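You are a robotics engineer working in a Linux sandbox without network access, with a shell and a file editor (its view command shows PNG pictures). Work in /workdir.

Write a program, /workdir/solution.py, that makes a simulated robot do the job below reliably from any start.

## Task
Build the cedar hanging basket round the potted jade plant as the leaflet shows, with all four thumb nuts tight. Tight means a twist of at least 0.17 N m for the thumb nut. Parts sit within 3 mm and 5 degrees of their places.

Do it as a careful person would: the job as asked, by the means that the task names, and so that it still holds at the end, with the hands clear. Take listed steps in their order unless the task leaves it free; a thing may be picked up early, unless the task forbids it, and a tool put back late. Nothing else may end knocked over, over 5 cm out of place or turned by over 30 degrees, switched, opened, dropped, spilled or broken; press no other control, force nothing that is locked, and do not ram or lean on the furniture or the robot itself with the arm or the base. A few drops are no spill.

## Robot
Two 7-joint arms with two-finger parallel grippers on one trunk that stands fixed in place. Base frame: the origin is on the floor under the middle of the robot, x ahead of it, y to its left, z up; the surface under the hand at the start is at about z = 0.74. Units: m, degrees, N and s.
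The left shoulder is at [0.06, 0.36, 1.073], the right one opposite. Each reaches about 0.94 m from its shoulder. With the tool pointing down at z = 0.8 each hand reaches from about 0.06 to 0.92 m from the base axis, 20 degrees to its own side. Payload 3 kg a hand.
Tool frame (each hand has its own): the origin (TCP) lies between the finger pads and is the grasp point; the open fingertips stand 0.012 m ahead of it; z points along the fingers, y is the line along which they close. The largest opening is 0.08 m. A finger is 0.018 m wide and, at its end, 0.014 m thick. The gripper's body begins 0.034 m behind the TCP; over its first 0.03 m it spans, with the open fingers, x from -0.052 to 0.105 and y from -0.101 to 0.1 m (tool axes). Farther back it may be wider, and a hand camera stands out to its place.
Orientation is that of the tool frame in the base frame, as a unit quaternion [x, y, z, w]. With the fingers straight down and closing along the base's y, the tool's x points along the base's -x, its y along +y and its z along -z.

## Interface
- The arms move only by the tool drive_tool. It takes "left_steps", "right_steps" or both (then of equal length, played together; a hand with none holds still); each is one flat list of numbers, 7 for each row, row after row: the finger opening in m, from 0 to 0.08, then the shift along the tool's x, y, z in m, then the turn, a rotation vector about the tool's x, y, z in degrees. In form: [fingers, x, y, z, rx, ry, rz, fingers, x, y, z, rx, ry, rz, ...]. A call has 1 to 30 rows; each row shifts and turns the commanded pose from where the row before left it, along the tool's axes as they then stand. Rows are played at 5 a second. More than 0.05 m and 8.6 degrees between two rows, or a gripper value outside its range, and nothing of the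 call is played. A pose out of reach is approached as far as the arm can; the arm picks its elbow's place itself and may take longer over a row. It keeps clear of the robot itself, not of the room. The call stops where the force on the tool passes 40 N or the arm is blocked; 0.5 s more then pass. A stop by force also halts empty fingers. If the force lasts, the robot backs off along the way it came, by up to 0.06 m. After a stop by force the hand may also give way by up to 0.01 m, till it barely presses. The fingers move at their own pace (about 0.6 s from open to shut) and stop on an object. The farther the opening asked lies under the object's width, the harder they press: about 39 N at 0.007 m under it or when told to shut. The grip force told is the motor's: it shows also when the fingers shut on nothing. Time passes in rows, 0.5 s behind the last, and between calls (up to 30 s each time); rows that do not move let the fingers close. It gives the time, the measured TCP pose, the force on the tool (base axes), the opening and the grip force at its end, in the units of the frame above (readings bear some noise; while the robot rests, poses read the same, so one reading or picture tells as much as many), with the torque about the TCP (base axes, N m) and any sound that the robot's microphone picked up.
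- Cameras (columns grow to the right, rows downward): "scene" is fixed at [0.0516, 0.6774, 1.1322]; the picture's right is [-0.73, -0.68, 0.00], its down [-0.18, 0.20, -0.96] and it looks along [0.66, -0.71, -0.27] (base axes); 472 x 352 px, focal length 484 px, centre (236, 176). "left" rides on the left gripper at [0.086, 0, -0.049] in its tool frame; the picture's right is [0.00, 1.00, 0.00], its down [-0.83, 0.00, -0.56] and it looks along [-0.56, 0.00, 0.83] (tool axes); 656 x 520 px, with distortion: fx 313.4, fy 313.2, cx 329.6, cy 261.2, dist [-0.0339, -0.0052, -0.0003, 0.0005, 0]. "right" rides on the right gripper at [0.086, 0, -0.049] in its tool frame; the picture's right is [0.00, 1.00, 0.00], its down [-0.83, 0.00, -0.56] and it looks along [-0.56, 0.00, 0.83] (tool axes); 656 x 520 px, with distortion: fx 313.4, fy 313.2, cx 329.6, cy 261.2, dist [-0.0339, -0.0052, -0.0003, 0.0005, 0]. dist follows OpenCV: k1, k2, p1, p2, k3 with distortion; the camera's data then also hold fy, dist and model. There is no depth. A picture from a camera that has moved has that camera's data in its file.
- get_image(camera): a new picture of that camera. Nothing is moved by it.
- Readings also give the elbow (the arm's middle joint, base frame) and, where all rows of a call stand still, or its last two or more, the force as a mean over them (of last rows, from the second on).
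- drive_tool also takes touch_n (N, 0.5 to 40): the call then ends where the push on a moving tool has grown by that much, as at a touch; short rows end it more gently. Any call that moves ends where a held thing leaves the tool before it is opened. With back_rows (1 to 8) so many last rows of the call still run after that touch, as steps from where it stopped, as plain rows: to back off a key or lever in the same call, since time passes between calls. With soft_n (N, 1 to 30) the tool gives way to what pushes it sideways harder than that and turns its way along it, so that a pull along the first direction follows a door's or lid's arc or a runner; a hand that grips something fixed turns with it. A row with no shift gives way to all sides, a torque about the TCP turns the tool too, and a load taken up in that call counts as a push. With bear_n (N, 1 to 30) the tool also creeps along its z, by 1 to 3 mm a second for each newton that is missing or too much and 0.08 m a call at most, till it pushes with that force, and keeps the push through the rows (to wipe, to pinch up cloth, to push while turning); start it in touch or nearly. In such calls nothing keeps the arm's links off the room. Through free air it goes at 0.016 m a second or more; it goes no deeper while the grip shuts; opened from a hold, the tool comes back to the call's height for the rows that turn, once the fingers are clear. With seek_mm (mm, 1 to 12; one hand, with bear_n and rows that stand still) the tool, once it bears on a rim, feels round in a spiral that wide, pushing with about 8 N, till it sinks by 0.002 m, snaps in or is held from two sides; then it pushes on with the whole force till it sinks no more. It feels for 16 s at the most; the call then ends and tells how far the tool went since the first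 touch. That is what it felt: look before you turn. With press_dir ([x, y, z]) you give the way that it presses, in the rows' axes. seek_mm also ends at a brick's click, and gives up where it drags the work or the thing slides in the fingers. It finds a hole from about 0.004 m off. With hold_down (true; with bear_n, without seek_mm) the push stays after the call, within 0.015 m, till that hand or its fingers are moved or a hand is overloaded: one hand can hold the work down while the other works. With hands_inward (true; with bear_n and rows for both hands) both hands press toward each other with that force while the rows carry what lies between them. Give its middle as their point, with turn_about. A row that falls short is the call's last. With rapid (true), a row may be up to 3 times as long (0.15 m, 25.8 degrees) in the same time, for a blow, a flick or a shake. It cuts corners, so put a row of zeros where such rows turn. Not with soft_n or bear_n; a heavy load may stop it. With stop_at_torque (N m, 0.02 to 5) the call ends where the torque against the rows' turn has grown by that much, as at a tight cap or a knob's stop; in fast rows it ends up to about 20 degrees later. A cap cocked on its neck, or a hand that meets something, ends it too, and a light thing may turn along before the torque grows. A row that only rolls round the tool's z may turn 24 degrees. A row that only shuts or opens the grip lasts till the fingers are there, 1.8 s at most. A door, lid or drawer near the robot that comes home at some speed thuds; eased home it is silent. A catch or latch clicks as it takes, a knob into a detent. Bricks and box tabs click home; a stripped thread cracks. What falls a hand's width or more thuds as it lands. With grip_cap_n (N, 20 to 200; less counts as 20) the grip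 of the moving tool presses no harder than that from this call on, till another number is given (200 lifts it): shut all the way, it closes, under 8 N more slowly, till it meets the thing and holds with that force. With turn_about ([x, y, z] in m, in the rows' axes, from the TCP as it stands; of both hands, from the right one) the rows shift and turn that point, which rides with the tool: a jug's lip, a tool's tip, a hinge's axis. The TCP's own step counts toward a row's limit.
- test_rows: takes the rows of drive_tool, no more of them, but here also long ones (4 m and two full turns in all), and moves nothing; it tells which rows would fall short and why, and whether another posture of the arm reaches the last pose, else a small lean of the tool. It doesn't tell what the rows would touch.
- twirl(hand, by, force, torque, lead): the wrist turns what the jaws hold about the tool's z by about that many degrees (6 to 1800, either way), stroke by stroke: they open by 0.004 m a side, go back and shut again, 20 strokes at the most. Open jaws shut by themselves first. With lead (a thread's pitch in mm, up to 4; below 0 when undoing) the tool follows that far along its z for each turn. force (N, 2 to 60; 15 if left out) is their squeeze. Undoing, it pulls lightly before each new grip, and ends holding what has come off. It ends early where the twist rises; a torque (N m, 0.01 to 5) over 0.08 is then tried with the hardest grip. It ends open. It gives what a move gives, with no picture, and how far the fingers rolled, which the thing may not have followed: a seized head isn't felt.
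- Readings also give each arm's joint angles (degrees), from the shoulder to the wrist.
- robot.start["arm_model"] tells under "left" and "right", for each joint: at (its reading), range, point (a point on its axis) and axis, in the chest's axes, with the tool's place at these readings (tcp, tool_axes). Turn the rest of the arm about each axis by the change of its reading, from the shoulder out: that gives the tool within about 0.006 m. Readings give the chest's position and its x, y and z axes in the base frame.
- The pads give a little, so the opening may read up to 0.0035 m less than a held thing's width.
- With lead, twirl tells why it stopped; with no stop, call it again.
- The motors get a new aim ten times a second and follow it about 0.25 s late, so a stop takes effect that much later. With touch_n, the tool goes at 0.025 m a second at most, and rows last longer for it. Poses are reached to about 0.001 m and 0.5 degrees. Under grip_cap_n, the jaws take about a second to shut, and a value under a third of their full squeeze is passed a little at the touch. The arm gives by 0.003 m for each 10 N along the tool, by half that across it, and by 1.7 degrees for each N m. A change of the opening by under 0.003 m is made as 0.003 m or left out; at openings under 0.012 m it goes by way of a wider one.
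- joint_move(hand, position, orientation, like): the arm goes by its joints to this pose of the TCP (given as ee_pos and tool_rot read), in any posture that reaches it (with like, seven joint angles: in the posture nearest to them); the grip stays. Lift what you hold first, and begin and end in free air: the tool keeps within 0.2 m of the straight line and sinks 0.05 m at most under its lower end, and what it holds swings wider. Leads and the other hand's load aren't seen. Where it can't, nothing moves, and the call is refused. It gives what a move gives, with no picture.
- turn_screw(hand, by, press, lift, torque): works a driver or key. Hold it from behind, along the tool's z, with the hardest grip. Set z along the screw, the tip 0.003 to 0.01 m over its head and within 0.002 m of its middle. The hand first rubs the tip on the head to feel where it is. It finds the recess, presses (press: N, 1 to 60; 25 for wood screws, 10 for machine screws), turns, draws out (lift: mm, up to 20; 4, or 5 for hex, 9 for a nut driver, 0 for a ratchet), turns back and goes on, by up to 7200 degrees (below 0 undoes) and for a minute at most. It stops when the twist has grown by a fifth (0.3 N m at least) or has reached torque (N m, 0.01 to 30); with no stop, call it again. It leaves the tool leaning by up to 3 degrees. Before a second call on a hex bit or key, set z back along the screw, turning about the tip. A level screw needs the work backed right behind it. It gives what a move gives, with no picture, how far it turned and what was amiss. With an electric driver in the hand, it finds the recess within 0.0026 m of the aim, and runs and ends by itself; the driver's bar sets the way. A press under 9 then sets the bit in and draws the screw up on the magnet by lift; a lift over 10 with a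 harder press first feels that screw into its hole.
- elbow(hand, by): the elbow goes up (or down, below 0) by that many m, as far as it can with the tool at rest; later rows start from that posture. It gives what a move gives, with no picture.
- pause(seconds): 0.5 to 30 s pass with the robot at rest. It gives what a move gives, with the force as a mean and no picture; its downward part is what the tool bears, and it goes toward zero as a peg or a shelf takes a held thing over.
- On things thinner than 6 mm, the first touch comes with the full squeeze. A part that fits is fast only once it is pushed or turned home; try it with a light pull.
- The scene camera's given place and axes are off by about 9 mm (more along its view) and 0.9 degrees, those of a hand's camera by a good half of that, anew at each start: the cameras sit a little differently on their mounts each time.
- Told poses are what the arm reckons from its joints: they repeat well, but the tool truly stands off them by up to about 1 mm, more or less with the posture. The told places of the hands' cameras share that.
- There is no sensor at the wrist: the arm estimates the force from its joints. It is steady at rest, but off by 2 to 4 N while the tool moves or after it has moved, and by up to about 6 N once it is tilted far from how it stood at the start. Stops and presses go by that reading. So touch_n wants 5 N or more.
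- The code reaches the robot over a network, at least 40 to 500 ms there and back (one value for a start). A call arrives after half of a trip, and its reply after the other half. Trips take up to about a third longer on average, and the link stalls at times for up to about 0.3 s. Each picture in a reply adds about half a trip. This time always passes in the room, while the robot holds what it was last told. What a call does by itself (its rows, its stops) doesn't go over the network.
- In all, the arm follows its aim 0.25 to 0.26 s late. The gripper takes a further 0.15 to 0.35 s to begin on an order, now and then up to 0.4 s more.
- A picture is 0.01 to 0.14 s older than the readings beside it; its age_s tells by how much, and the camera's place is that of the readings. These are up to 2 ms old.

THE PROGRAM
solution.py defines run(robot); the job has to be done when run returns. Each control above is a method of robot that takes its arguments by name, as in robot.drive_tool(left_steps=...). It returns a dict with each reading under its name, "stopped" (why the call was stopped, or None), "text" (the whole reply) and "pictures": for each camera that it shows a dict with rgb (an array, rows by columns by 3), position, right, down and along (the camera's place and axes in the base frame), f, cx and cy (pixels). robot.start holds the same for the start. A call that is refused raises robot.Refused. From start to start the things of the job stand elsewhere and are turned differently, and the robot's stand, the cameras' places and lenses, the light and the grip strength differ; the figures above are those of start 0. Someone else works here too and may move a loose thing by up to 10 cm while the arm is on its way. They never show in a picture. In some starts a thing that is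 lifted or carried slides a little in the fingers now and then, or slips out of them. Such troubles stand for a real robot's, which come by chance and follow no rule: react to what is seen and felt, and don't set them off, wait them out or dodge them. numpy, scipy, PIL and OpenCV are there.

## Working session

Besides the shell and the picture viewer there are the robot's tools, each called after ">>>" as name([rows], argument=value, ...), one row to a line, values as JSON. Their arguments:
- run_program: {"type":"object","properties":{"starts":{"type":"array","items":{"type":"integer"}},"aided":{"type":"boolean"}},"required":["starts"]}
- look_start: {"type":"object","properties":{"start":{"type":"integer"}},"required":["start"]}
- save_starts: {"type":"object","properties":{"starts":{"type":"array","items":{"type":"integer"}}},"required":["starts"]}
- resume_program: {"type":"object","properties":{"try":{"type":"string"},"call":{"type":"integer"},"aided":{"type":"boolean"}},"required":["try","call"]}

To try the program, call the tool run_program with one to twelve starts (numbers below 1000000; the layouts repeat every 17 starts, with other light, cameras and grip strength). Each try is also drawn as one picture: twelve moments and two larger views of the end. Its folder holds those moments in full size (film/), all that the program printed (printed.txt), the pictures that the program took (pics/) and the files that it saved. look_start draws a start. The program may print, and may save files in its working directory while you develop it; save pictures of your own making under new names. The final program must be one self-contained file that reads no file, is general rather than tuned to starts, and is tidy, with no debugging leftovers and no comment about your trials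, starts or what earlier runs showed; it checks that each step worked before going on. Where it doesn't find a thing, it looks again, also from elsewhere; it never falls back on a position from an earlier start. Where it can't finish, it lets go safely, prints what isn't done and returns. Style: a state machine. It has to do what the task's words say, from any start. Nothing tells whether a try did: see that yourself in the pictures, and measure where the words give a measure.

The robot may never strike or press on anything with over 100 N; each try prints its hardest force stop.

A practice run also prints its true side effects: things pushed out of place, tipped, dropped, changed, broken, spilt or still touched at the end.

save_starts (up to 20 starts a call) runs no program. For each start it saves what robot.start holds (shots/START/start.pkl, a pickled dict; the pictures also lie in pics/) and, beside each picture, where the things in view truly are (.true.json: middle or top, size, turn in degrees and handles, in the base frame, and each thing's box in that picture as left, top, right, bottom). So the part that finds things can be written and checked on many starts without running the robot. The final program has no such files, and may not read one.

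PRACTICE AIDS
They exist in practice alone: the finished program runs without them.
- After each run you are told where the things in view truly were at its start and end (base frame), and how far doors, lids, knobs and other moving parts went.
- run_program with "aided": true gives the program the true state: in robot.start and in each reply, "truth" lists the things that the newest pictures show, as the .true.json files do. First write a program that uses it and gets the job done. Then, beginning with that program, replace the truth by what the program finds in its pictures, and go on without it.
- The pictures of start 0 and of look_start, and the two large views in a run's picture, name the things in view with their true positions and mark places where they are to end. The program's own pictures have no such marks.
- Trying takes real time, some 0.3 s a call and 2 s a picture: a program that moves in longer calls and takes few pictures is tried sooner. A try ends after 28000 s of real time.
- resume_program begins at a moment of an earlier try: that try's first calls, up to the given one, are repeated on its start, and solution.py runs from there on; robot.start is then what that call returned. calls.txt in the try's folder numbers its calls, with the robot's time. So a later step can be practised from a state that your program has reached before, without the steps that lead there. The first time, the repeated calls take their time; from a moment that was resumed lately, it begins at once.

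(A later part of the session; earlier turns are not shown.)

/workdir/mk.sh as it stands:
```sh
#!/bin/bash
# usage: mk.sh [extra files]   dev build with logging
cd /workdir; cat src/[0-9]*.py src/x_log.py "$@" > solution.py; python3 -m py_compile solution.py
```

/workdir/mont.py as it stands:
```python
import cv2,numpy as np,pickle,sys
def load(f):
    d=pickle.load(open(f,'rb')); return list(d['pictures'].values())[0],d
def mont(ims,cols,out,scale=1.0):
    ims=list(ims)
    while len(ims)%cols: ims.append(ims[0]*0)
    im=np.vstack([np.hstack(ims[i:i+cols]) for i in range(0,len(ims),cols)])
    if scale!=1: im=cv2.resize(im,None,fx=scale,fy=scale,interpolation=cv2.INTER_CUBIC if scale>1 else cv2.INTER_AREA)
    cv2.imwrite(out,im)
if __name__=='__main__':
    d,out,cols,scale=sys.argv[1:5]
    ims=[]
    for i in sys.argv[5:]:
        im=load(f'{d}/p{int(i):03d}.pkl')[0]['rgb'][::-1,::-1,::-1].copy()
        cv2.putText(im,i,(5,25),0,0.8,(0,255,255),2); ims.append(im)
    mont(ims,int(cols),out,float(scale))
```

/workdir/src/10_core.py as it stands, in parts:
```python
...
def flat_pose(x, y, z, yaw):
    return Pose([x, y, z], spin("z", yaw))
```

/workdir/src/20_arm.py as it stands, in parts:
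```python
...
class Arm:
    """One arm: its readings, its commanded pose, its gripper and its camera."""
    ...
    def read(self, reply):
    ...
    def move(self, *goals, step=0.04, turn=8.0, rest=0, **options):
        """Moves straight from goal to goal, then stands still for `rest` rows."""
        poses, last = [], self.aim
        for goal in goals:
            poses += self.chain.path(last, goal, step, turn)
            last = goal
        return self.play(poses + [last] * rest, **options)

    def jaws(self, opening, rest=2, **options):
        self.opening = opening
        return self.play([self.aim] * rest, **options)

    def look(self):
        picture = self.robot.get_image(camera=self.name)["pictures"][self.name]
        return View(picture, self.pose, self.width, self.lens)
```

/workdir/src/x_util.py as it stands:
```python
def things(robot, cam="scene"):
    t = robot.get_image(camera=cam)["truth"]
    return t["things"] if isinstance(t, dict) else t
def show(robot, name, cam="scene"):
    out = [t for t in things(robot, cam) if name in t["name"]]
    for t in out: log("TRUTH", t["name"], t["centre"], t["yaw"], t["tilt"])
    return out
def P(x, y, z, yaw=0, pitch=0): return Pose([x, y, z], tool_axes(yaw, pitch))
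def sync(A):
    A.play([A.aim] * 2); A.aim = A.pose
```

>>> run_program(starts=[0,1,2,3,4,5,6,7], aided=true)

```text
start 0: the program ran to its end; ended at 130 s after 106 calls; force stops 1, the hardest at 42 N; side effects: none; picture: runs/012_start0/film.png
truly, at the start (base frame, m): basket floor middle [0.718, -0.114, 0.793], turned 3.0 degrees; cedar slat middle [0.529, 0.09, 0.75], turned -86.0 degrees; cedar slat middle [0.611, 0.162, 0.75], turned -102.0 degrees; cedar slat middle [0.678, 0.122, 0.75], turned -91.0 degrees; cedar slat middle [0.718, 0.131, 0.75], turned -89.0 degrees; cedar slat middle [0.767, 0.15, 0.75], turned -83.0 degrees; cedar slat middle [0.818, 0.152, 0.75], turned -89.0 degrees; potted jade plant middle [0.654, -0.299, 0.818], turned -93.0 degrees; basket hanger middle [0.881, -0.422, 0.862], turned -178.0 degrees; thumb nut middle [0.456, 0.113, 0.748], turned 46.0 degrees; thumb nut middle [0.582, -0.051, 0.748], turned -173.0 degrees; thumb nut middle [0.525, -0.182, 0.748], turned 112.0 degrees; thumb nut middle [0.536, -0.289, 0.748], turned 25.0 degrees; young elephant ear middle [0.59, 0.461, 0.872], turned 0.0 degrees; young money tree middle [0.705, 0.46, 0.856], turned 0.0 degrees; nursery pack middle [0.705, 0.47, 0.777], turned -90.0 degrees
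truly, at the end (base frame, m): basket floor middle [0.718, -0.114, 0.793], turned 3.0 degrees; cedar slat middle [0.509, 0.188, 0.75], turned -66.0 degrees; cedar slat middle [0.611, 0.162, 0.75], turned -102.0 degrees; cedar slat middle [0.678, 0.122, 0.75], turned -91.0 degrees; cedar slat middle [0.718, 0.131, 0.75], turned -89.0 degrees; cedar slat middle [0.767, 0.15, 0.75], turned -83.0 degrees; cedar slat middle [0.818, 0.152, 0.75], turned -89.0 degrees; potted jade plant middle [0.654, -0.299, 0.818], turned -93.0 degrees; basket hanger middle [0.881, -0.422, 0.862], turned -178.0 degrees; thumb nut middle [0.456, 0.113, 0.748], turned 46.0 degrees; thumb nut middle [0.582, -0.051, 0.748], turned -173.0 degrees; thumb nut middle [0.525, -0.182, 0.748], turned 112.0 degrees; thumb nut middle [0.536, -0.289, 0.748], turned 25.0 degrees; young elephant ear middle [0.59, 0.461, 0.872], turned 0.0 degrees; young money tree middle [0.705, 0.46, 0.856], turned 0.0 degrees

start 1: the program ran to its end; ended at 129 s after 104 calls; force stops 1, the hardest at 47 N; side effects: none; picture: runs/012_start1/film.png
truly, at the start (base frame, m): basket floor middle [0.721, -0.157, 0.793], turned -85.0 degrees; cedar slat middle [0.463, 0.208, 0.75], turned 103.0 degrees; cedar slat middle [0.653, 0.098, 0.75], turned 95.0 degrees; cedar slat middle [0.457, -0.036, 0.75], turned 95.0 degrees; cedar slat middle [0.712, 0.136, 0.75], turned -86.0 degrees; cedar slat middle [0.759, 0.108, 0.75], turned 91.0 degrees; cedar slat middle [0.83, 0.168, 0.75], turned -89.0 degrees; potted jade plant middle [0.572, -0.443, 0.818], turned -15.0 degrees; basket hanger middle [0.852, -0.456, 0.862], turned -38.0 degrees; thumb nut middle [0.536, -0.237, 0.748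], turned 29.0 degrees; thumb nut middle [0.559, 0.052, 0.748], turned -101.0 degrees; thumb nut middle [0.54, -0.117, 0.748], turned 115.0 degrees; thumb nut middle [0.561, -0.064, 0.748], turned 5.0 degrees; young elephant ear middle [0.59, 0.461, 0.872], turned 0.0 degrees; young money tree middle [0.705, 0.46, 0.856], turned 0.0 degrees
truly, at the end (base frame, m): basket floor middle [0.721, -0.157, 0.793], turned -85.0 degrees; cedar slat middle [0.463, 0.208, 0.75], turned 103.0 degrees; cedar slat middle [0.653, 0.098, 0.75], turned 95.0 degrees; cedar slat middle [0.433, 0.029, 0.75], turned 96.0 degrees; cedar slat middle [0.712, 0.136, 0.75], turned -86.0 degrees; cedar slat middle [0.759, 0.108, 0.75], turned 91.0 degrees; cedar slat middle [0.83, 0.168, 0.75], turned -89.0 degrees; potted jade plant middle [0.572, -0.443, 0.818], turned -15.0 degrees; basket hanger middle [0.852, -0.456, 0.862], turned -38.0 degrees; thumb nut middle [0.536, -0.237, 0.748], turned 29.0 degrees; thumb nut middle [0.559, 0.052, 0.748], turned -101.0 degrees; thumb nut middle [0.54, -0.117, 0.748], turned 115.0 degrees; thumb nut middle [0.561, -0.064, 0.748], turned 5.0 degrees

start 2: the program ran to its end; ended at 130 s after 105 calls; force stops 0; side effects: none; picture: runs/012_start2/film.png
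truly, at the start (base frame, m): basket floor middle [0.75, -0.13, 0.793], turned -90.0 degrees; cedar slat middle [0.402, 0.013, 0.75], turned 8.0 degrees; cedar slat middle [0.617, 0.137, 0.75], turned -86.0 degrees; cedar slat middle [0.682, 0.102, 0.75], turned -95.0 degrees; cedar slat middle [0.731, 0.135, 0.75], turned -88.0 degrees; cedar slat middle [0.784, 0.122, 0.75], turned -97.0 degrees; cedar slat middle [0.839, 0.143, 0.75], turned -92.0 degrees; potted jade plant middle [0.606, -0.461, 0.818], turned -125.0 degrees; basket hanger middle [0.894, -0.456, 0.862], turned 18.0 degrees; thumb nut middle [0.597, -0.062, 0.748], turned -79.0 degrees; thumb nut middle [0.74, -0.343, 0.748], turned -21.0 degrees; thumb nut middle [0.622, 0.002, 0.748], turned -3.0 degrees; thumb nut middle [0.77, -0.281, 0.748], turned 43.0 degrees; young elephant ear middle [0.59, 0.461, 0.872], turned 0.0 degrees; young money tree middle [0.705, 0.46, 0.856], turned 0.0 degrees; nursery pack middle [0.705, 0.47, 0.777], turned -90.0 degrees
truly, at the end (base frame, m): basket floor middle [0.75, -0.13, 0.793], turned -90.0 degrees; cedar slat middle [0.387, -0.072, 0.75], turned -1.0 degrees; cedar slat middle [0.617, 0.137, 0.75], turned -86.0 degrees; cedar slat middle [0.682, 0.102, 0.75], turned -95.0 degrees; cedar slat middle [0.731, 0.135, 0.75], turned -88.0 degrees; cedar slat middle [0.784, 0.122, 0.75], turned -97.0 degrees; cedar slat middle [0.839, 0.143, 0.75], turned -92.0 degrees; potted jade plant middle [0.606, -0.461, 0.818], turned -125.0 degrees; basket hanger middle [0.894, -0.456, 0.862], turned 18.0 degrees; thumb nut middle [0.597, -0.062, 0.748], turned -79.0 degrees; thumb nut middle [0.74, -0.343, 0.748], turned -21.0 degrees; thumb nut middle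 [0.622, 0.002, 0.748], turned -3.0 degrees; thumb nut middle [0.77, -0.281, 0.748], turned 43.0 degrees

start 3: the program ran to its end; ended at 128 s after 103 calls; force stops 0; side effects: none; picture: runs/012_start3/film.png
truly, at the start (base frame, m): basket floor middle [0.706, -0.125, 0.793], turned -96.0 degrees; cedar slat middle [0.478, 0.128, 0.75], turned 157.0 degrees; cedar slat middle [0.629, 0.177, 0.75], turned -94.0 degrees; cedar slat middle [0.688, 0.117, 0.75], turned -90.0 degrees; cedar slat middle [0.75, 0.132, 0.75], turned -91.0 degrees; cedar slat middle [0.793, 0.105, 0.75], turned 89.0 degrees; cedar slat middle [0.835, 0.127, 0.75], turned -89.0 degrees; potted jade plant middle [0.485, -0.338, 0.818], turned -8.0 degrees; basket hanger middle [0.776, -0.48, 0.862], turned -179.0 degrees; thumb nut middle [0.524, -0.087, 0.748], turned 22.0 degrees; thumb nut middle [0.791, -0.271, 0.748], turned -96.0 degrees; thumb nut middle [0.829, -0.349, 0.748], turned 143.0 degrees; thumb nut middle [0.522, -0.205, 0.748], turned 18.0 degrees; young elephant ear middle [0.59, 0.461, 0.872], turned 0.0 degrees; young money tree middle [0.705, 0.46, 0.856], turned 0.0 degrees; nursery pack middle [0.705, 0.47, 0.777], turned -90.0 degrees
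truly, at the end (base frame, m): basket floor middle [0.706, -0.125, 0.793], turned -96.0 degrees; cedar slat middle [0.476, 0.13, 0.75], turned 157.0 degrees; cedar slat middle [0.629, 0.177, 0.75], turned -94.0 degrees; cedar slat middle [0.688, 0.117, 0.75], turned -90.0 degrees; cedar slat middle [0.75, 0.132, 0.75], turned -91.0 degrees; cedar slat middle [0.793, 0.105, 0.75], turned 89.0 degrees; cedar slat middle [0.835, 0.127, 0.75], turned -89.0 degrees; potted jade plant middle [0.485, -0.338, 0.818], turned -8.0 degrees; basket hanger middle [0.776, -0.48, 0.862], turned -179.0 degrees; thumb nut middle [0.524, -0.087, 0.748], turned 22.0 degrees; thumb nut middle [0.791, -0.271, 0.748], turned -96.0 degrees; thumb nut middle [0.829, -0.349, 0.748], turned 143.0 degrees; thumb nut middle [0.522, -0.205, 0.748], turned 18.0 degrees; young elephant ear middle [0.59, 0.461, 0.872], turned 0.0 degrees; young money tree middle [0.705, 0.46, 0.856], turned 0.0 degrees; nursery pack middle [0.705, 0.47, 0.777], turned -90.0 degrees

start 4: the program ran to its end; ended at 133 s after 103 calls; force stops 0; side effects: none; picture: runs/012_start4/film.png
truly, at the start (base frame, m): basket floor middle [0.721, -0.159, 0.793], turned -89.0 degrees; cedar slat middle [0.391, 0.066, 0.75], turned -92.0 degrees; cedar slat middle [0.511, 0.12, 0.75], turned 110.0 degrees; cedar slat middle [0.609, 0.091, 0.75], turned 89.0 degrees; cedar slat middle [0.715, 0.173, 0.75], turned -85.0 degrees; cedar slat middle [0.78, 0.155, 0.75], turned -82.0 degrees; cedar slat middle [0.835, 0.127, 0.75], turned -89.0 degrees; potted jade plant middle [0.596, -0.378, 0.818], turned 115.0 degrees; basket hanger middle [0.891, -0.41, 0.862], turned 166.0 degrees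; thumb nut middle [0.583, -0.279, 0.748], turned 96.0 degrees; thumb nut middle [0.583, -0.196, 0.748], turned -65.0 degrees; thumb nut middle [0.495, -0.067, 0.748], turned 133.0 degrees; thumb nut middle [0.551, -0.031, 0.748], turned -62.0 degrees; young elephant ear middle [0.59, 0.461, 0.872], turned 0.0 degrees; young money tree middle [0.705, 0.46, 0.856], turned 0.0 degrees; nursery pack middle [0.705, 0.47, 0.777], turned -90.0 degrees
truly, at the end (base frame, m): basket floor middle [0.721, -0.159, 0.793], turned -89.0 degrees; cedar slat middle [0.392, 0.064, 0.75], turned -92.0 degrees; cedar slat middle [0.511, 0.12, 0.75], turned 110.0 degrees; cedar slat middle [0.609, 0.091, 0.75], turned 89.0 degrees; cedar slat middle [0.715, 0.173, 0.75], turned -85.0 degrees; cedar slat middle [0.78, 0.155, 0.75], turned -82.0 degrees; cedar slat middle [0.835, 0.127, 0.75], turned -89.0 degrees; potted jade plant middle [0.596, -0.378, 0.818], turned 115.0 degrees; basket hanger middle [0.891, -0.41, 0.862], turned 166.0 degrees; thumb nut middle [0.583, -0.279, 0.748], turned 96.0 degrees; thumb nut middle [0.583, -0.196, 0.748], turned -65.0 degrees; thumb nut middle [0.495, -0.067, 0.748], turned 133.0 degrees; thumb nut middle [0.551, -0.031, 0.748], turned -62.0 degrees

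start 5: the program ran to its end; ended at 150 s after 103 calls; force stops 0; side effects: none; picture: runs/012_start5/film.png
truly, at the start (base frame, m): basket floor middle [0.71, -0.127, 0.793], turned -93.0 degrees; cedar slat middle [0.419, 0.006, 0.75], turned 47.0 degrees; cedar slat middle [0.567, 0.11, 0.75], turned -113.0 degrees; cedar slat middle [0.69, 0.106, 0.75], turned -92.0 degrees; cedar slat middle [0.731, 0.135, 0.75], turned -88.0 degrees; cedar slat middle [0.783, 0.174, 0.75], turned -83.0 degrees; cedar slat middle [0.837, 0.135, 0.75], turned -89.0 degrees; potted jade plant middle [0.579, -0.317, 0.818], turned -100.0 degrees; basket hanger middle [0.709, -0.502, 0.862], turned -88.0 degrees; thumb nut middle [0.542, -0.149, 0.748], turned -171.0 degrees; thumb nut middle [0.449, -0.112, 0.748], turned -143.0 degrees; thumb nut middle [0.692, -0.315, 0.748], turned -162.0 degrees; thumb nut middle [0.574, -0.212, 0.748], turned 18.0 degrees; young money tree middle [0.705, 0.46, 0.856], turned 0.0 degrees; nursery pack middle [0.705, 0.47, 0.777], turned -90.0 degrees; young monstera middle [0.819, 0.461, 0.861], turned 0.0 degrees
truly, at the end (base frame, m): basket floor middle [0.71, -0.127, 0.793], turned -93.0 degrees; cedar slat middle [0.419, 0.002, 0.75], turned 47.0 degrees; cedar slat middle [0.567, 0.11, 0.75], turned -113.0 degrees; cedar slat middle [0.69, 0.106, 0.75], turned -92.0 degrees; cedar slat middle [0.731, 0.135, 0.75], turned -88.0 degrees; cedar slat middle [0.783, 0.174, 0.75], turned -83.0 degrees; cedar slat middle [0.837, 0.135, 0.75], turned -89.0 degrees; potted jade plant middle [0.579, -0.317, 0.818], turned -100.0 degrees; basket hanger middle [0.709, -0.502, 0.862], turned -88.0 degrees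; thumb nut middle [0.542, -0.149, 0.748], turned -171.0 degrees; thumb nut middle [0.449, -0.112, 0.748], turned -143.0 degrees; thumb nut middle [0.692, -0.315, 0.748], turned -162.0 degrees; thumb nut middle [0.574, -0.212, 0.748], turned 18.0 degrees

start 6: the program ran to its end; ended at 140 s after 106 calls; force stops 0; side effects: none; picture: runs/012_start6/film.png
truly, at the start (base frame, m): basket floor middle [0.731, -0.134, 0.793], turned -90.0 degrees; cedar slat middle [0.439, 0.128, 0.75], turned 143.0 degrees; cedar slat middle [0.589, 0.128, 0.75], turned -85.0 degrees; cedar slat middle [0.706, 0.218, 0.75], turned 87.0 degrees; cedar slat middle [0.545, -0.152, 0.75], turned 83.0 degrees; cedar slat middle [0.771, 0.086, 0.75], turned -81.0 degrees; cedar slat middle [0.837, 0.163, 0.75], turned -86.0 degrees; potted jade plant middle [0.46, -0.352, 0.818], turned -180.0 degrees; basket hanger middle [0.78, -0.478, 0.862], turned 66.0 degrees; thumb nut middle [0.648, 0.223, 0.748], turned 88.0 degrees; thumb nut middle [0.759, -0.269, 0.748], turned 161.0 degrees; thumb nut middle [0.828, -0.311, 0.748], turned -52.0 degrees; thumb nut middle [0.663, -0.285, 0.748], turned -113.0 degrees; young elephant ear middle [0.59, 0.461, 0.872], turned 0.0 degrees; young money tree middle [0.705, 0.46, 0.856], turned 0.0 degrees; moss pole middle [0.645, 0.588, 0.857], turned -90.0 degrees
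truly, at the end (base frame, m): basket floor middle [0.731, -0.134, 0.793], turned -90.0 degrees; cedar slat middle [0.441, 0.133, 0.75], turned 143.0 degrees; cedar slat middle [0.589, 0.128, 0.75], turned -85.0 degrees; cedar slat middle [0.706, 0.218, 0.75], turned 87.0 degrees; cedar slat middle [0.545, -0.152, 0.75], turned 83.0 degrees; cedar slat middle [0.771, 0.086, 0.75], turned -81.0 degrees; cedar slat middle [0.837, 0.163, 0.75], turned -86.0 degrees; potted jade plant middle [0.46, -0.352, 0.818], turned -180.0 degrees; basket hanger middle [0.78, -0.478, 0.862], turned 66.0 degrees; thumb nut middle [0.648, 0.223, 0.748], turned 88.0 degrees; thumb nut middle [0.759, -0.269, 0.748], turned 161.0 degrees; thumb nut middle [0.828, -0.311, 0.748], turned -52.0 degrees; thumb nut middle [0.663, -0.285, 0.748], turned -113.0 degrees; young elephant ear middle [0.59, 0.461, 0.872], turned 0.0 degrees; young money tree middle [0.705, 0.46, 0.856], turned 0.0 degrees

start 7: the program ran to its end; ended at 133 s after 104 calls; force stops 0; side effects: none; picture: runs/012_start7/film.png
truly, at the start (base frame, m): basket floor middle [0.729, -0.102, 0.793], turned -90.0 degrees; cedar slat middle [0.575, 0.135, 0.75], turned -88.0 degrees; cedar slat middle [0.624, 0.116, 0.75], turned -89.0 degrees; cedar slat middle [0.682, 0.151, 0.75], turned -91.0 degrees; cedar slat middle [0.733, 0.121, 0.75], turned -87.0 degrees; cedar slat middle [0.789, 0.129, 0.75], turned -88.0 degrees; cedar slat middle [0.841, 0.149, 0.75], turned -93.0 degrees; potted jade plant middle [0.626, -0.338, 0.818], turned 115.0 degrees; basket hanger middle [0.908, -0.423, 0.862], turned 98.0 degrees; thumb nut middle [0.529, 0.113, 0.748], turned -163.0 degrees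; thumb nut middle [0.553, 0.004, 0.748], turned -102.0 degrees; thumb nut middle [0.584, -0.148, 0.748], turned 51.0 degrees; thumb nut middle [0.561, -0.204, 0.748], turned -88.0 degrees; young elephant ear middle [0.59, 0.461, 0.872], turned 0.0 degrees; young money tree middle [0.705, 0.46, 0.856], turned 0.0 degrees; moss pole middle [0.645, 0.588, 0.857], turned -90.0 degrees
truly, at the end (base frame, m): basket floor middle [0.729, -0.102, 0.793], turned -90.0 degrees; cedar slat middle [0.576, 0.137, 0.75], turned -88.0 degrees; cedar slat middle [0.624, 0.116, 0.75], turned -89.0 degrees; cedar slat middle [0.682, 0.151, 0.75], turned -91.0 degrees; cedar slat middle [0.733, 0.121, 0.75], turned -87.0 degrees; cedar slat middle [0.789, 0.129, 0.75], turned -88.0 degrees; cedar slat middle [0.841, 0.149, 0.75], turned -93.0 degrees; potted jade plant middle [0.626, -0.338, 0.818], turned 115.0 degrees; basket hanger middle [0.908, -0.423, 0.862], turned 98.0 degrees; thumb nut middle [0.529, 0.113, 0.748], turned -163.0 degrees; thumb nut middle [0.553, 0.004, 0.748], turned -102.0 degrees; thumb nut middle [0.584, -0.148, 0.748], turned 51.0 degrees; thumb nut middle [0.561, -0.204, 0.748], turned -88.0 degrees; young elephant ear middle [0.59, 0.461, 0.872], turned 0.0 degrees; young money tree middle [0.705, 0.46, 0.856], turned 0.0 degrees; nursery pack middle [0.705, 0.47, 0.777], turned -90.0 degrees
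```

```bash
cd /workdir && grep -E "EVENTS" runs/012_start*/log.txt | cut -c1-500
```

```text
runs/012_start0/log.txt:  129.7 EVENTS ['#3 LOST z0.876 d[  28.  -23. -121.] yaw9 tilt0', '#4 slide z0.786 d[-0.  0. -1.] yaw0 tilt1', '#7 LOST z0.875 d[ -10.  -22. -120.] yaw7 tilt90', 'tilt 90', '#8 slide z0.784 d[-0. -1.  1.] yaw0 tilt90', 'tilt 90', '#9 slide z0.785 d[ -4.  96. -29.] yaw-1 tilt90']
runs/012_start1/log.txt:  129.0 EVENTS ['#1 slide z0.784 d[-20.  63. -29.] yaw1 tilt0']
runs/012_start2/log.txt:  130.2 EVENTS ['#3 slide z0.785 d[-13. -86. -30.] yaw-9 tilt0', '#4 slide z0.786 d[-1.  0. -0.] yaw0 tilt1']
runs/012_start3/log.txt:  127.7 EVENTS []
runs/012_start4/log.txt:  132.6 EVENTS []
runs/012_start5/log.txt:  149.3 EVENTS []
runs/012_start6/log.txt:  139.6 EVENTS ['#3 slide z0.786 d[ 0.  2. -0.] yaw0 tilt1', '#4 slide z0.786 d[ 0.  1. -1.] yaw0 tilt1', '#7 slide z0.786 d[ 1.  1. -1.] yaw0 tilt1']
runs/012_start7/log.txt:  132.7 EVENTS ['#1 slide z0.785 d[ 0. -1.  0.] yaw0 tilt1']
```

```bash
cd /workdir
grep -E -B3 -A2 "STOP stopped" runs/012_start0/log.txt | cut -c1-230 | head -60; grep -i -E "sound|thud" -r runs/012_start0/log.txt runs/011_start0/log.txt | head
```

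```text
   46.4     . l [0.5291 0.09   0.7759] yaw -86.0 tilt 15.1 F [ 1.2  0.1 -0.1] Tz -0.02 w 0.0352 0.0 q [ 19  33  13 119 -31  41 -30]   
   47.8     . l [0.5289 0.0905 0.7552] yaw -86.1 tilt 15.0 F [-0.4  0.1  0.8] Tz 0.02 w 0.0352 0.1 q [ 20  36  12 118 -32  39 -29]   
   49.2     . l [0.5289 0.0906 0.7552] yaw -86.1 tilt 14.6 F [ 0.  -1.6  0.4] Tz 0.08 w 0.0192 38.6 q [ 19  36  12 118 -31  39 -30]   
   50.6     . l [0.5031 0.1177 0.8761] yaw -86.4 tilt 14.8 F [-0.1 -1.9 -0.5] Tz 0.05 w 0.0 28.3 q [ 14  16  17 130 -23  47 -38] STOP stopped in row 5 (left hand): the held thing left the tool; the commanded pose is now the measur
   50.6   look 1 left
   52.3     . l [0.503 0.118 0.876] yaw -86.3 tilt 14.9 F [ 0.4 -2.4  0.7] Tz 0.02 w 0.0352 0.0 q [ 14  16  17 129 -23  47 -38]   
--
   95.3     . l [0.5288 0.0961 0.7763] yaw -78.0 tilt 14.9 F [-0.2 -0.5  0.5] Tz -0.02 w 0.0352 0.1 q [ 17  33  14 119 -28  42 -25]   
   96.8     . l [0.5289 0.0963 0.755 ] yaw -78.0 tilt 14.9 F [ 0.4 -0.1  2.1] Tz 0.03 w 0.0352 0.0 q [ 18  36  13 118 -29  40 -24]   
   98.3     . l [0.5289 0.0963 0.755 ] yaw -78.0 tilt 14.8 F [0.4 0.1 2.1] Tz 0.04 w 0.0192 39.5 q [ 18  36  13 118 -29  40 -24]   
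   99.7     . l [0.5143 0.1111 0.8752] yaw -78.1 tilt 14.9 F [ 0.5 -2.1 -0.7] Tz 0.11 w 0.0 27.2 q [ 14  18  18 125 -22  50 -31] STOP stopped in row 4 (left hand): the held thing left the tool; the commanded pose is now the measur
   99.7   look 3 left
  101.4     . l [0.5142 0.111  0.8753] yaw -78.1 tilt 15.0 F [ 0.4 -2.4 -0.2] Tz 0.05 w 0.0352 0.1 q [ 14  18  18 125 -21  50 -31]   
--
  115.2     . l [0.5032 0.0898 0.9048] yaw -70.8 tilt 15.0 F [ 0.2 -1.  -0.8] Tz -0.10 w 0.0356 0.0 q [ 15  16  19 124 -17  55 -25]   
  116.2     . l [0.5033 0.0896 0.9047] yaw -70.8 tilt 15.1 F [ 0.  -0.7 -0.5] Tz -0.10 w 0.0356 0.1 q [ 15  16  19 124 -17  55 -25]   
  118.1     . l [0.505  0.0883 0.776 ] yaw -70.8 tilt 15.1 F [-1.5 -2.7  1.1] Tz -0.10 w 0.0356 0.1 q [ 18  32  14 122 -26  42 -18]   
  119.5     . l [0.5072 0.0847 0.7733] yaw -70.5 tilt 14.5 F [-0.4 -1.5  0.8] Tz -0.14 w 0.0356 0.0 q [ 20  32  14 122 -28  40 -16] STOP stopped in row 4 (left hand): the force on the tool passed its limit at 42 N (the readings ar
  121.0     . l [0.5078 0.0841 0.7726] yaw -70.5 tilt 14.4 F [-0.6  0.4 -0.3] Tz -0.13 w 0.0 30.6 q [ 20  32  14 122 -28  40 -16]   
  123.6     . l [0.506  0.088  0.7848] yaw -71.3 tilt 15.0 F [ 0.2 -2.2 -0.1] Tz -0.11 w 0.0 30.4 q [ 18  31  15 122 -25  43 -19]   
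```

```bash
cd /workdir && cat > src/x_exp.py <<'EOF'
def run(robot):
    L, R = Arm(robot, "left"), Arm(robot, "right")
    L.move(P(0.36, 0.46, 1.15))
    R.opening = 0.04
    x, y = 0.522, -0.205
    R.move(P(x, y, 0.9), P(x, y, 0.77)); R.move(P(x, y, 0.7555), step=0.005, rest=2)
    R.jaws(0.0); R.move(P(x, y, 0.88), rest=3); R.look()
    rod = flat_pose(0.706, -0.125, 0.74, -96)([0.08, -0.08, 0.107])
    R.move(P(rod[0], rod[1], 0.88), P(rod[0], rod[1], 0.868), rest=3); R.look()
    R.move(P(rod[0], rod[1], 0.850), step=0.002, touch_n=5); R.look(); show(robot, "nut")
    for by in (90, 270, 720, 1800, 1800, 1800):
        r = robot.twirl(hand="right", by=by, lead=1.0, torque=0.25); R.read(r)
        show(robot, "nut"); show(robot, "floor"); R.look()
EOF
./mk.sh src/x_util.py src/x_exp.py
```

```text
(no output)
```

>>> run_program(starts=[3], aided=true)

```text
start 3: the program ran to its end; ended at 234 s after 35 calls; force stops 1, the hardest at 40 N; side effects: none; picture: runs/013_start3/film.png
truly, at the start (base frame, m): basket floor middle [0.706, -0.125, 0.793], turned -96.0 degrees; cedar slat middle [0.478, 0.128, 0.75], turned 157.0 degrees; cedar slat middle [0.629, 0.177, 0.75], turned -94.0 degrees; cedar slat middle [0.688, 0.117, 0.75], turned -90.0 degrees; cedar slat middle [0.75, 0.132, 0.75], turned -91.0 degrees; cedar slat middle [0.793, 0.105, 0.75], turned 89.0 degrees; cedar slat middle [0.835, 0.127, 0.75], turned -89.0 degrees; potted jade plant middle [0.485, -0.338, 0.818], turned -8.0 degrees; basket hanger middle [0.776, -0.48, 0.862], turned -179.0 degrees; thumb nut middle [0.524, -0.087, 0.748], turned 22.0 degrees; thumb nut middle [0.791, -0.271, 0.748], turned -96.0 degrees; thumb nut middle [0.829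, -0.349, 0.748], turned 143.0 degrees; thumb nut middle [0.522, -0.205, 0.748], turned 18.0 degrees; young elephant ear middle [0.59, 0.461, 0.872], turned 0.0 degrees; young money tree middle [0.705, 0.46, 0.856], turned 0.0 degrees; nursery pack middle [0.705, 0.47, 0.777], turned -90.0 degrees
truly, at the end (base frame, m): basket floor middle [0.75, -0.19, 0.793], turned -135.0 degrees; cedar slat middle [0.478, 0.128, 0.75], turned 157.0 degrees; cedar slat middle [0.629, 0.177, 0.75], turned -94.0 degrees; cedar slat middle [0.688, 0.117, 0.75], turned -90.0 degrees; cedar slat middle [0.75, 0.132, 0.75], turned -91.0 degrees; cedar slat middle [0.793, 0.105, 0.75], turned 89.0 degrees; cedar slat middle [0.835, 0.127, 0.75], turned -89.0 degrees; potted jade plant middle [0.481, -0.347, 0.818], turned -11.0 degrees; basket hanger middle [0.776, -0.48, 0.862], turned -179.0 degrees; thumb nut middle [0.524, -0.087, 0.748], turned 22.0 degrees; thumb nut middle [0.806, -0.284, 0.748], turned -94.0 degrees; thumb nut middle [0.829, -0.349, 0.748], turned 143.0 degrees; thumb nut middle [0.637, -0.19, 0.843], turned -110.0 degrees; leaflet middle [0.977, -0.064, 0.873], turned -86.0 degrees; watering stake middle [0.585, 0.588, 0.808], turned -90.0 degrees; young elephant ear middle [0.59, 0.461, 0.872], turned 0.0 degrees
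```

```bash
cd /workdir && grep -vE "TRUTH thumb nut \[0.(524|791|829)" runs/013_start3/log.txt | tail -n +4 | cut -c1-400; python3 dev.py 013 3 0.7 1 2 3 4 6 9
```

```text
    4.7     . r [ 0.5216 -0.2051  0.81  ] yaw 0.2 tilt 0.6 F [-1.9  0.9 -0.2] Tz 0.01 w 0.04 0.1 q [ 12  20   6 139  -6  22  22] STOP stopped in row 8 (right hand): the force on the tool passed its limit at 40 N (the readings are from after the stop); the commanded pose is now the measured one {'stopped in row 8 (right hand)': 'the force on the tool passed its limit at 40 N (the readings are from 
    7.9     . r [ 0.523  -0.2052  0.7544] yaw 0.2 tilt 0.2 F [-0.9  0.9  0. ] Tz 0.33 w 0.04 0.0 q [ 13  28   4 137  -7  15  24]   
    9.2     . r [ 0.523  -0.2052  0.7544] yaw -0.3 tilt 0.2 F [-1.2  1.  -0.4] Tz 0.31 w 0.0238 30.8 q [ 13  28   4 137  -7  15  24]   
   11.2     . r [ 0.5219 -0.2054  0.8792] yaw 0.1 tilt 0.1 F [ 0.7  1.4 -2.2] Tz 0.04 w 0.0238 30.7 q [ 11   9   8 140  -2  31  20]   
   11.2   look 1 right
   13.2     . r [ 0.6181 -0.1964  0.867 ] yaw 0.1 tilt 0.1 F [-0.3  0.  -1.4] Tz 0.05 w 0.0238 31.0 q [ 10  23   6 121  -4  37  19]   
   13.2   look 2 right
   14.9     . r [ 0.6182 -0.1964  0.8614] yaw 0.1 tilt 0.1 F [ 0.   0.6 -0.6] Tz 0.21 w 0.0238 30.8 q [ 10  24   6 121  -4  36  19] STOP stopped in row 5 (right hand): the force on the tool changed by as much as was asked; the commanded pose now lies on the row's line, as far along as the tool got {'stopped in row 5 (right hand)': "the force on the tool changed by as much as was asked; the command
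   14.9   look 3 right
   14.9 TRUTH thumb nut [0.617, -0.196, 0.855] 18.0 0
   22.2     . r [ 0.6178 -0.1965  0.8608] yaw -90.1 tilt 0.3 F [-1.1 -0.9 -0.8] Tz 0.11 w 0.0379 0.1 q [ 26  24 -10 121   7  36 102]  {'fingers rolled': 90.0, 'strokes': 2} 
   22.2 TRUTH thumb nut [0.618, -0.195, 0.849] -72.0 0
   22.2 TRUTH basket floor [0.706, -0.125, 0.793] -96.0 0
   22.2   look 4 right
   49.4     . r [ 0.6181 -0.1967  0.8604] yaw -0.1 tilt 0.3 F [-1.3  0.1 -0.2] Tz 0.05 w 0.0378 0.1 q [ 26  24 -10 121   7  36  12]  {'fingers rolled': 270.0, 'strokes': 3} 
   49.4 TRUTH thumb nut [0.617, -0.196, 0.848] 16.0 0
   49.4 TRUTH basket floor [0.705, -0.126, 0.793] -96.0 0
   49.4   look 5 right
  101.2     . r [ 0.6151 -0.197   0.8592] yaw -0.6 tilt 0.6 F [-0.3  0.9  0.4] Tz 0.14 w 0.0378 0.1 q [ 28  24 -11 122   7  35  12]  {'fingers rolled': 720.0, 'strokes': 6} 
  101.2 TRUTH thumb nut [0.615, -0.196, 0.846] 15.0 0
  101.2 TRUTH basket floor [0.704, -0.127, 0.793] -97.0 0
  101.2   look 6 right
  165.4     . r [ 0.6119 -0.1978  0.8579] yaw -121.4 tilt 0.8 F [-1.6  1.  -0.2] Tz -0.06 w 0.0376 0.1 q [ 55  29 -39 121  28  38 119]  {'fingers rolled': 1020.0, 'strokes': 7} 
  165.4 TRUTH thumb nut [0.613, -0.196, 0.843] 74.0 0
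  165.4 TRUTH basket floor [0.703, -0.127, 0.793] -98.0 0
  165.4   look 7 right
  194.7     . r [ 0.6111 -0.1968  0.8588] yaw -100.3 tilt 0.3 F [ 0.6  0.4 -1. ] Tz 0.25 w 0.0374 0.0 q [ 49  27 -32 121  23  37 101] STOP the twist at the wrist rose to the torque asked for {'fingers rolled': 140.0, 'strokes': 3} 
  194.7 TRUTH thumb nut [0.612, -0.194, 0.843] -85.0 0
  194.7 TRUTH basket floor [0.716, -0.149, 0.793] -112.0 0
  194.7   look 8 right
  233.3     . r [ 0.6117 -0.1944  0.857 ] yaw 41.0 tilt 0.2 F [ 0.  -0.4 -0.3] Tz 0.16 w 0.0 24.5 q [ 18  23  -2 122   1  35 -25] STOP the grip shut on nothing {'fingers rolled': 146.0, 'strokes': 3} 
  233.3 TRUTH thumb nut [0.806, -0.284, 0.748] -94.0 0
  233.3 TRUTH thumb nut [0.637, -0.19, 0.843] -110.0 0
  233.3 TRUTH basket floor [0.75, -0.19, 0.793] -135.0 0
  233.3   look 9 right
```

View /workdir/v/m.png

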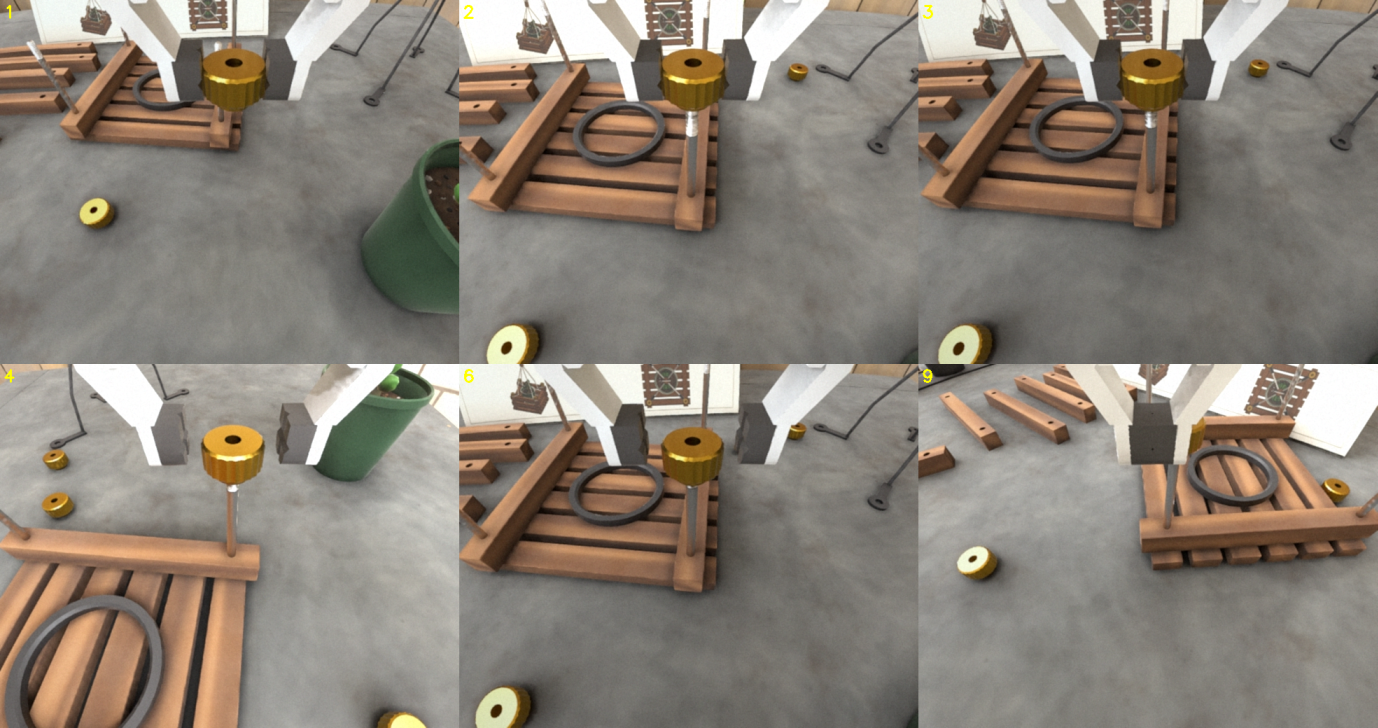

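```bash
cd /workdir
python3 dev.py 008 4 0.55 1 2 3 4 5 6 7 8 9 10 11 12 13 14 15 16
```

```text
(no output)
```

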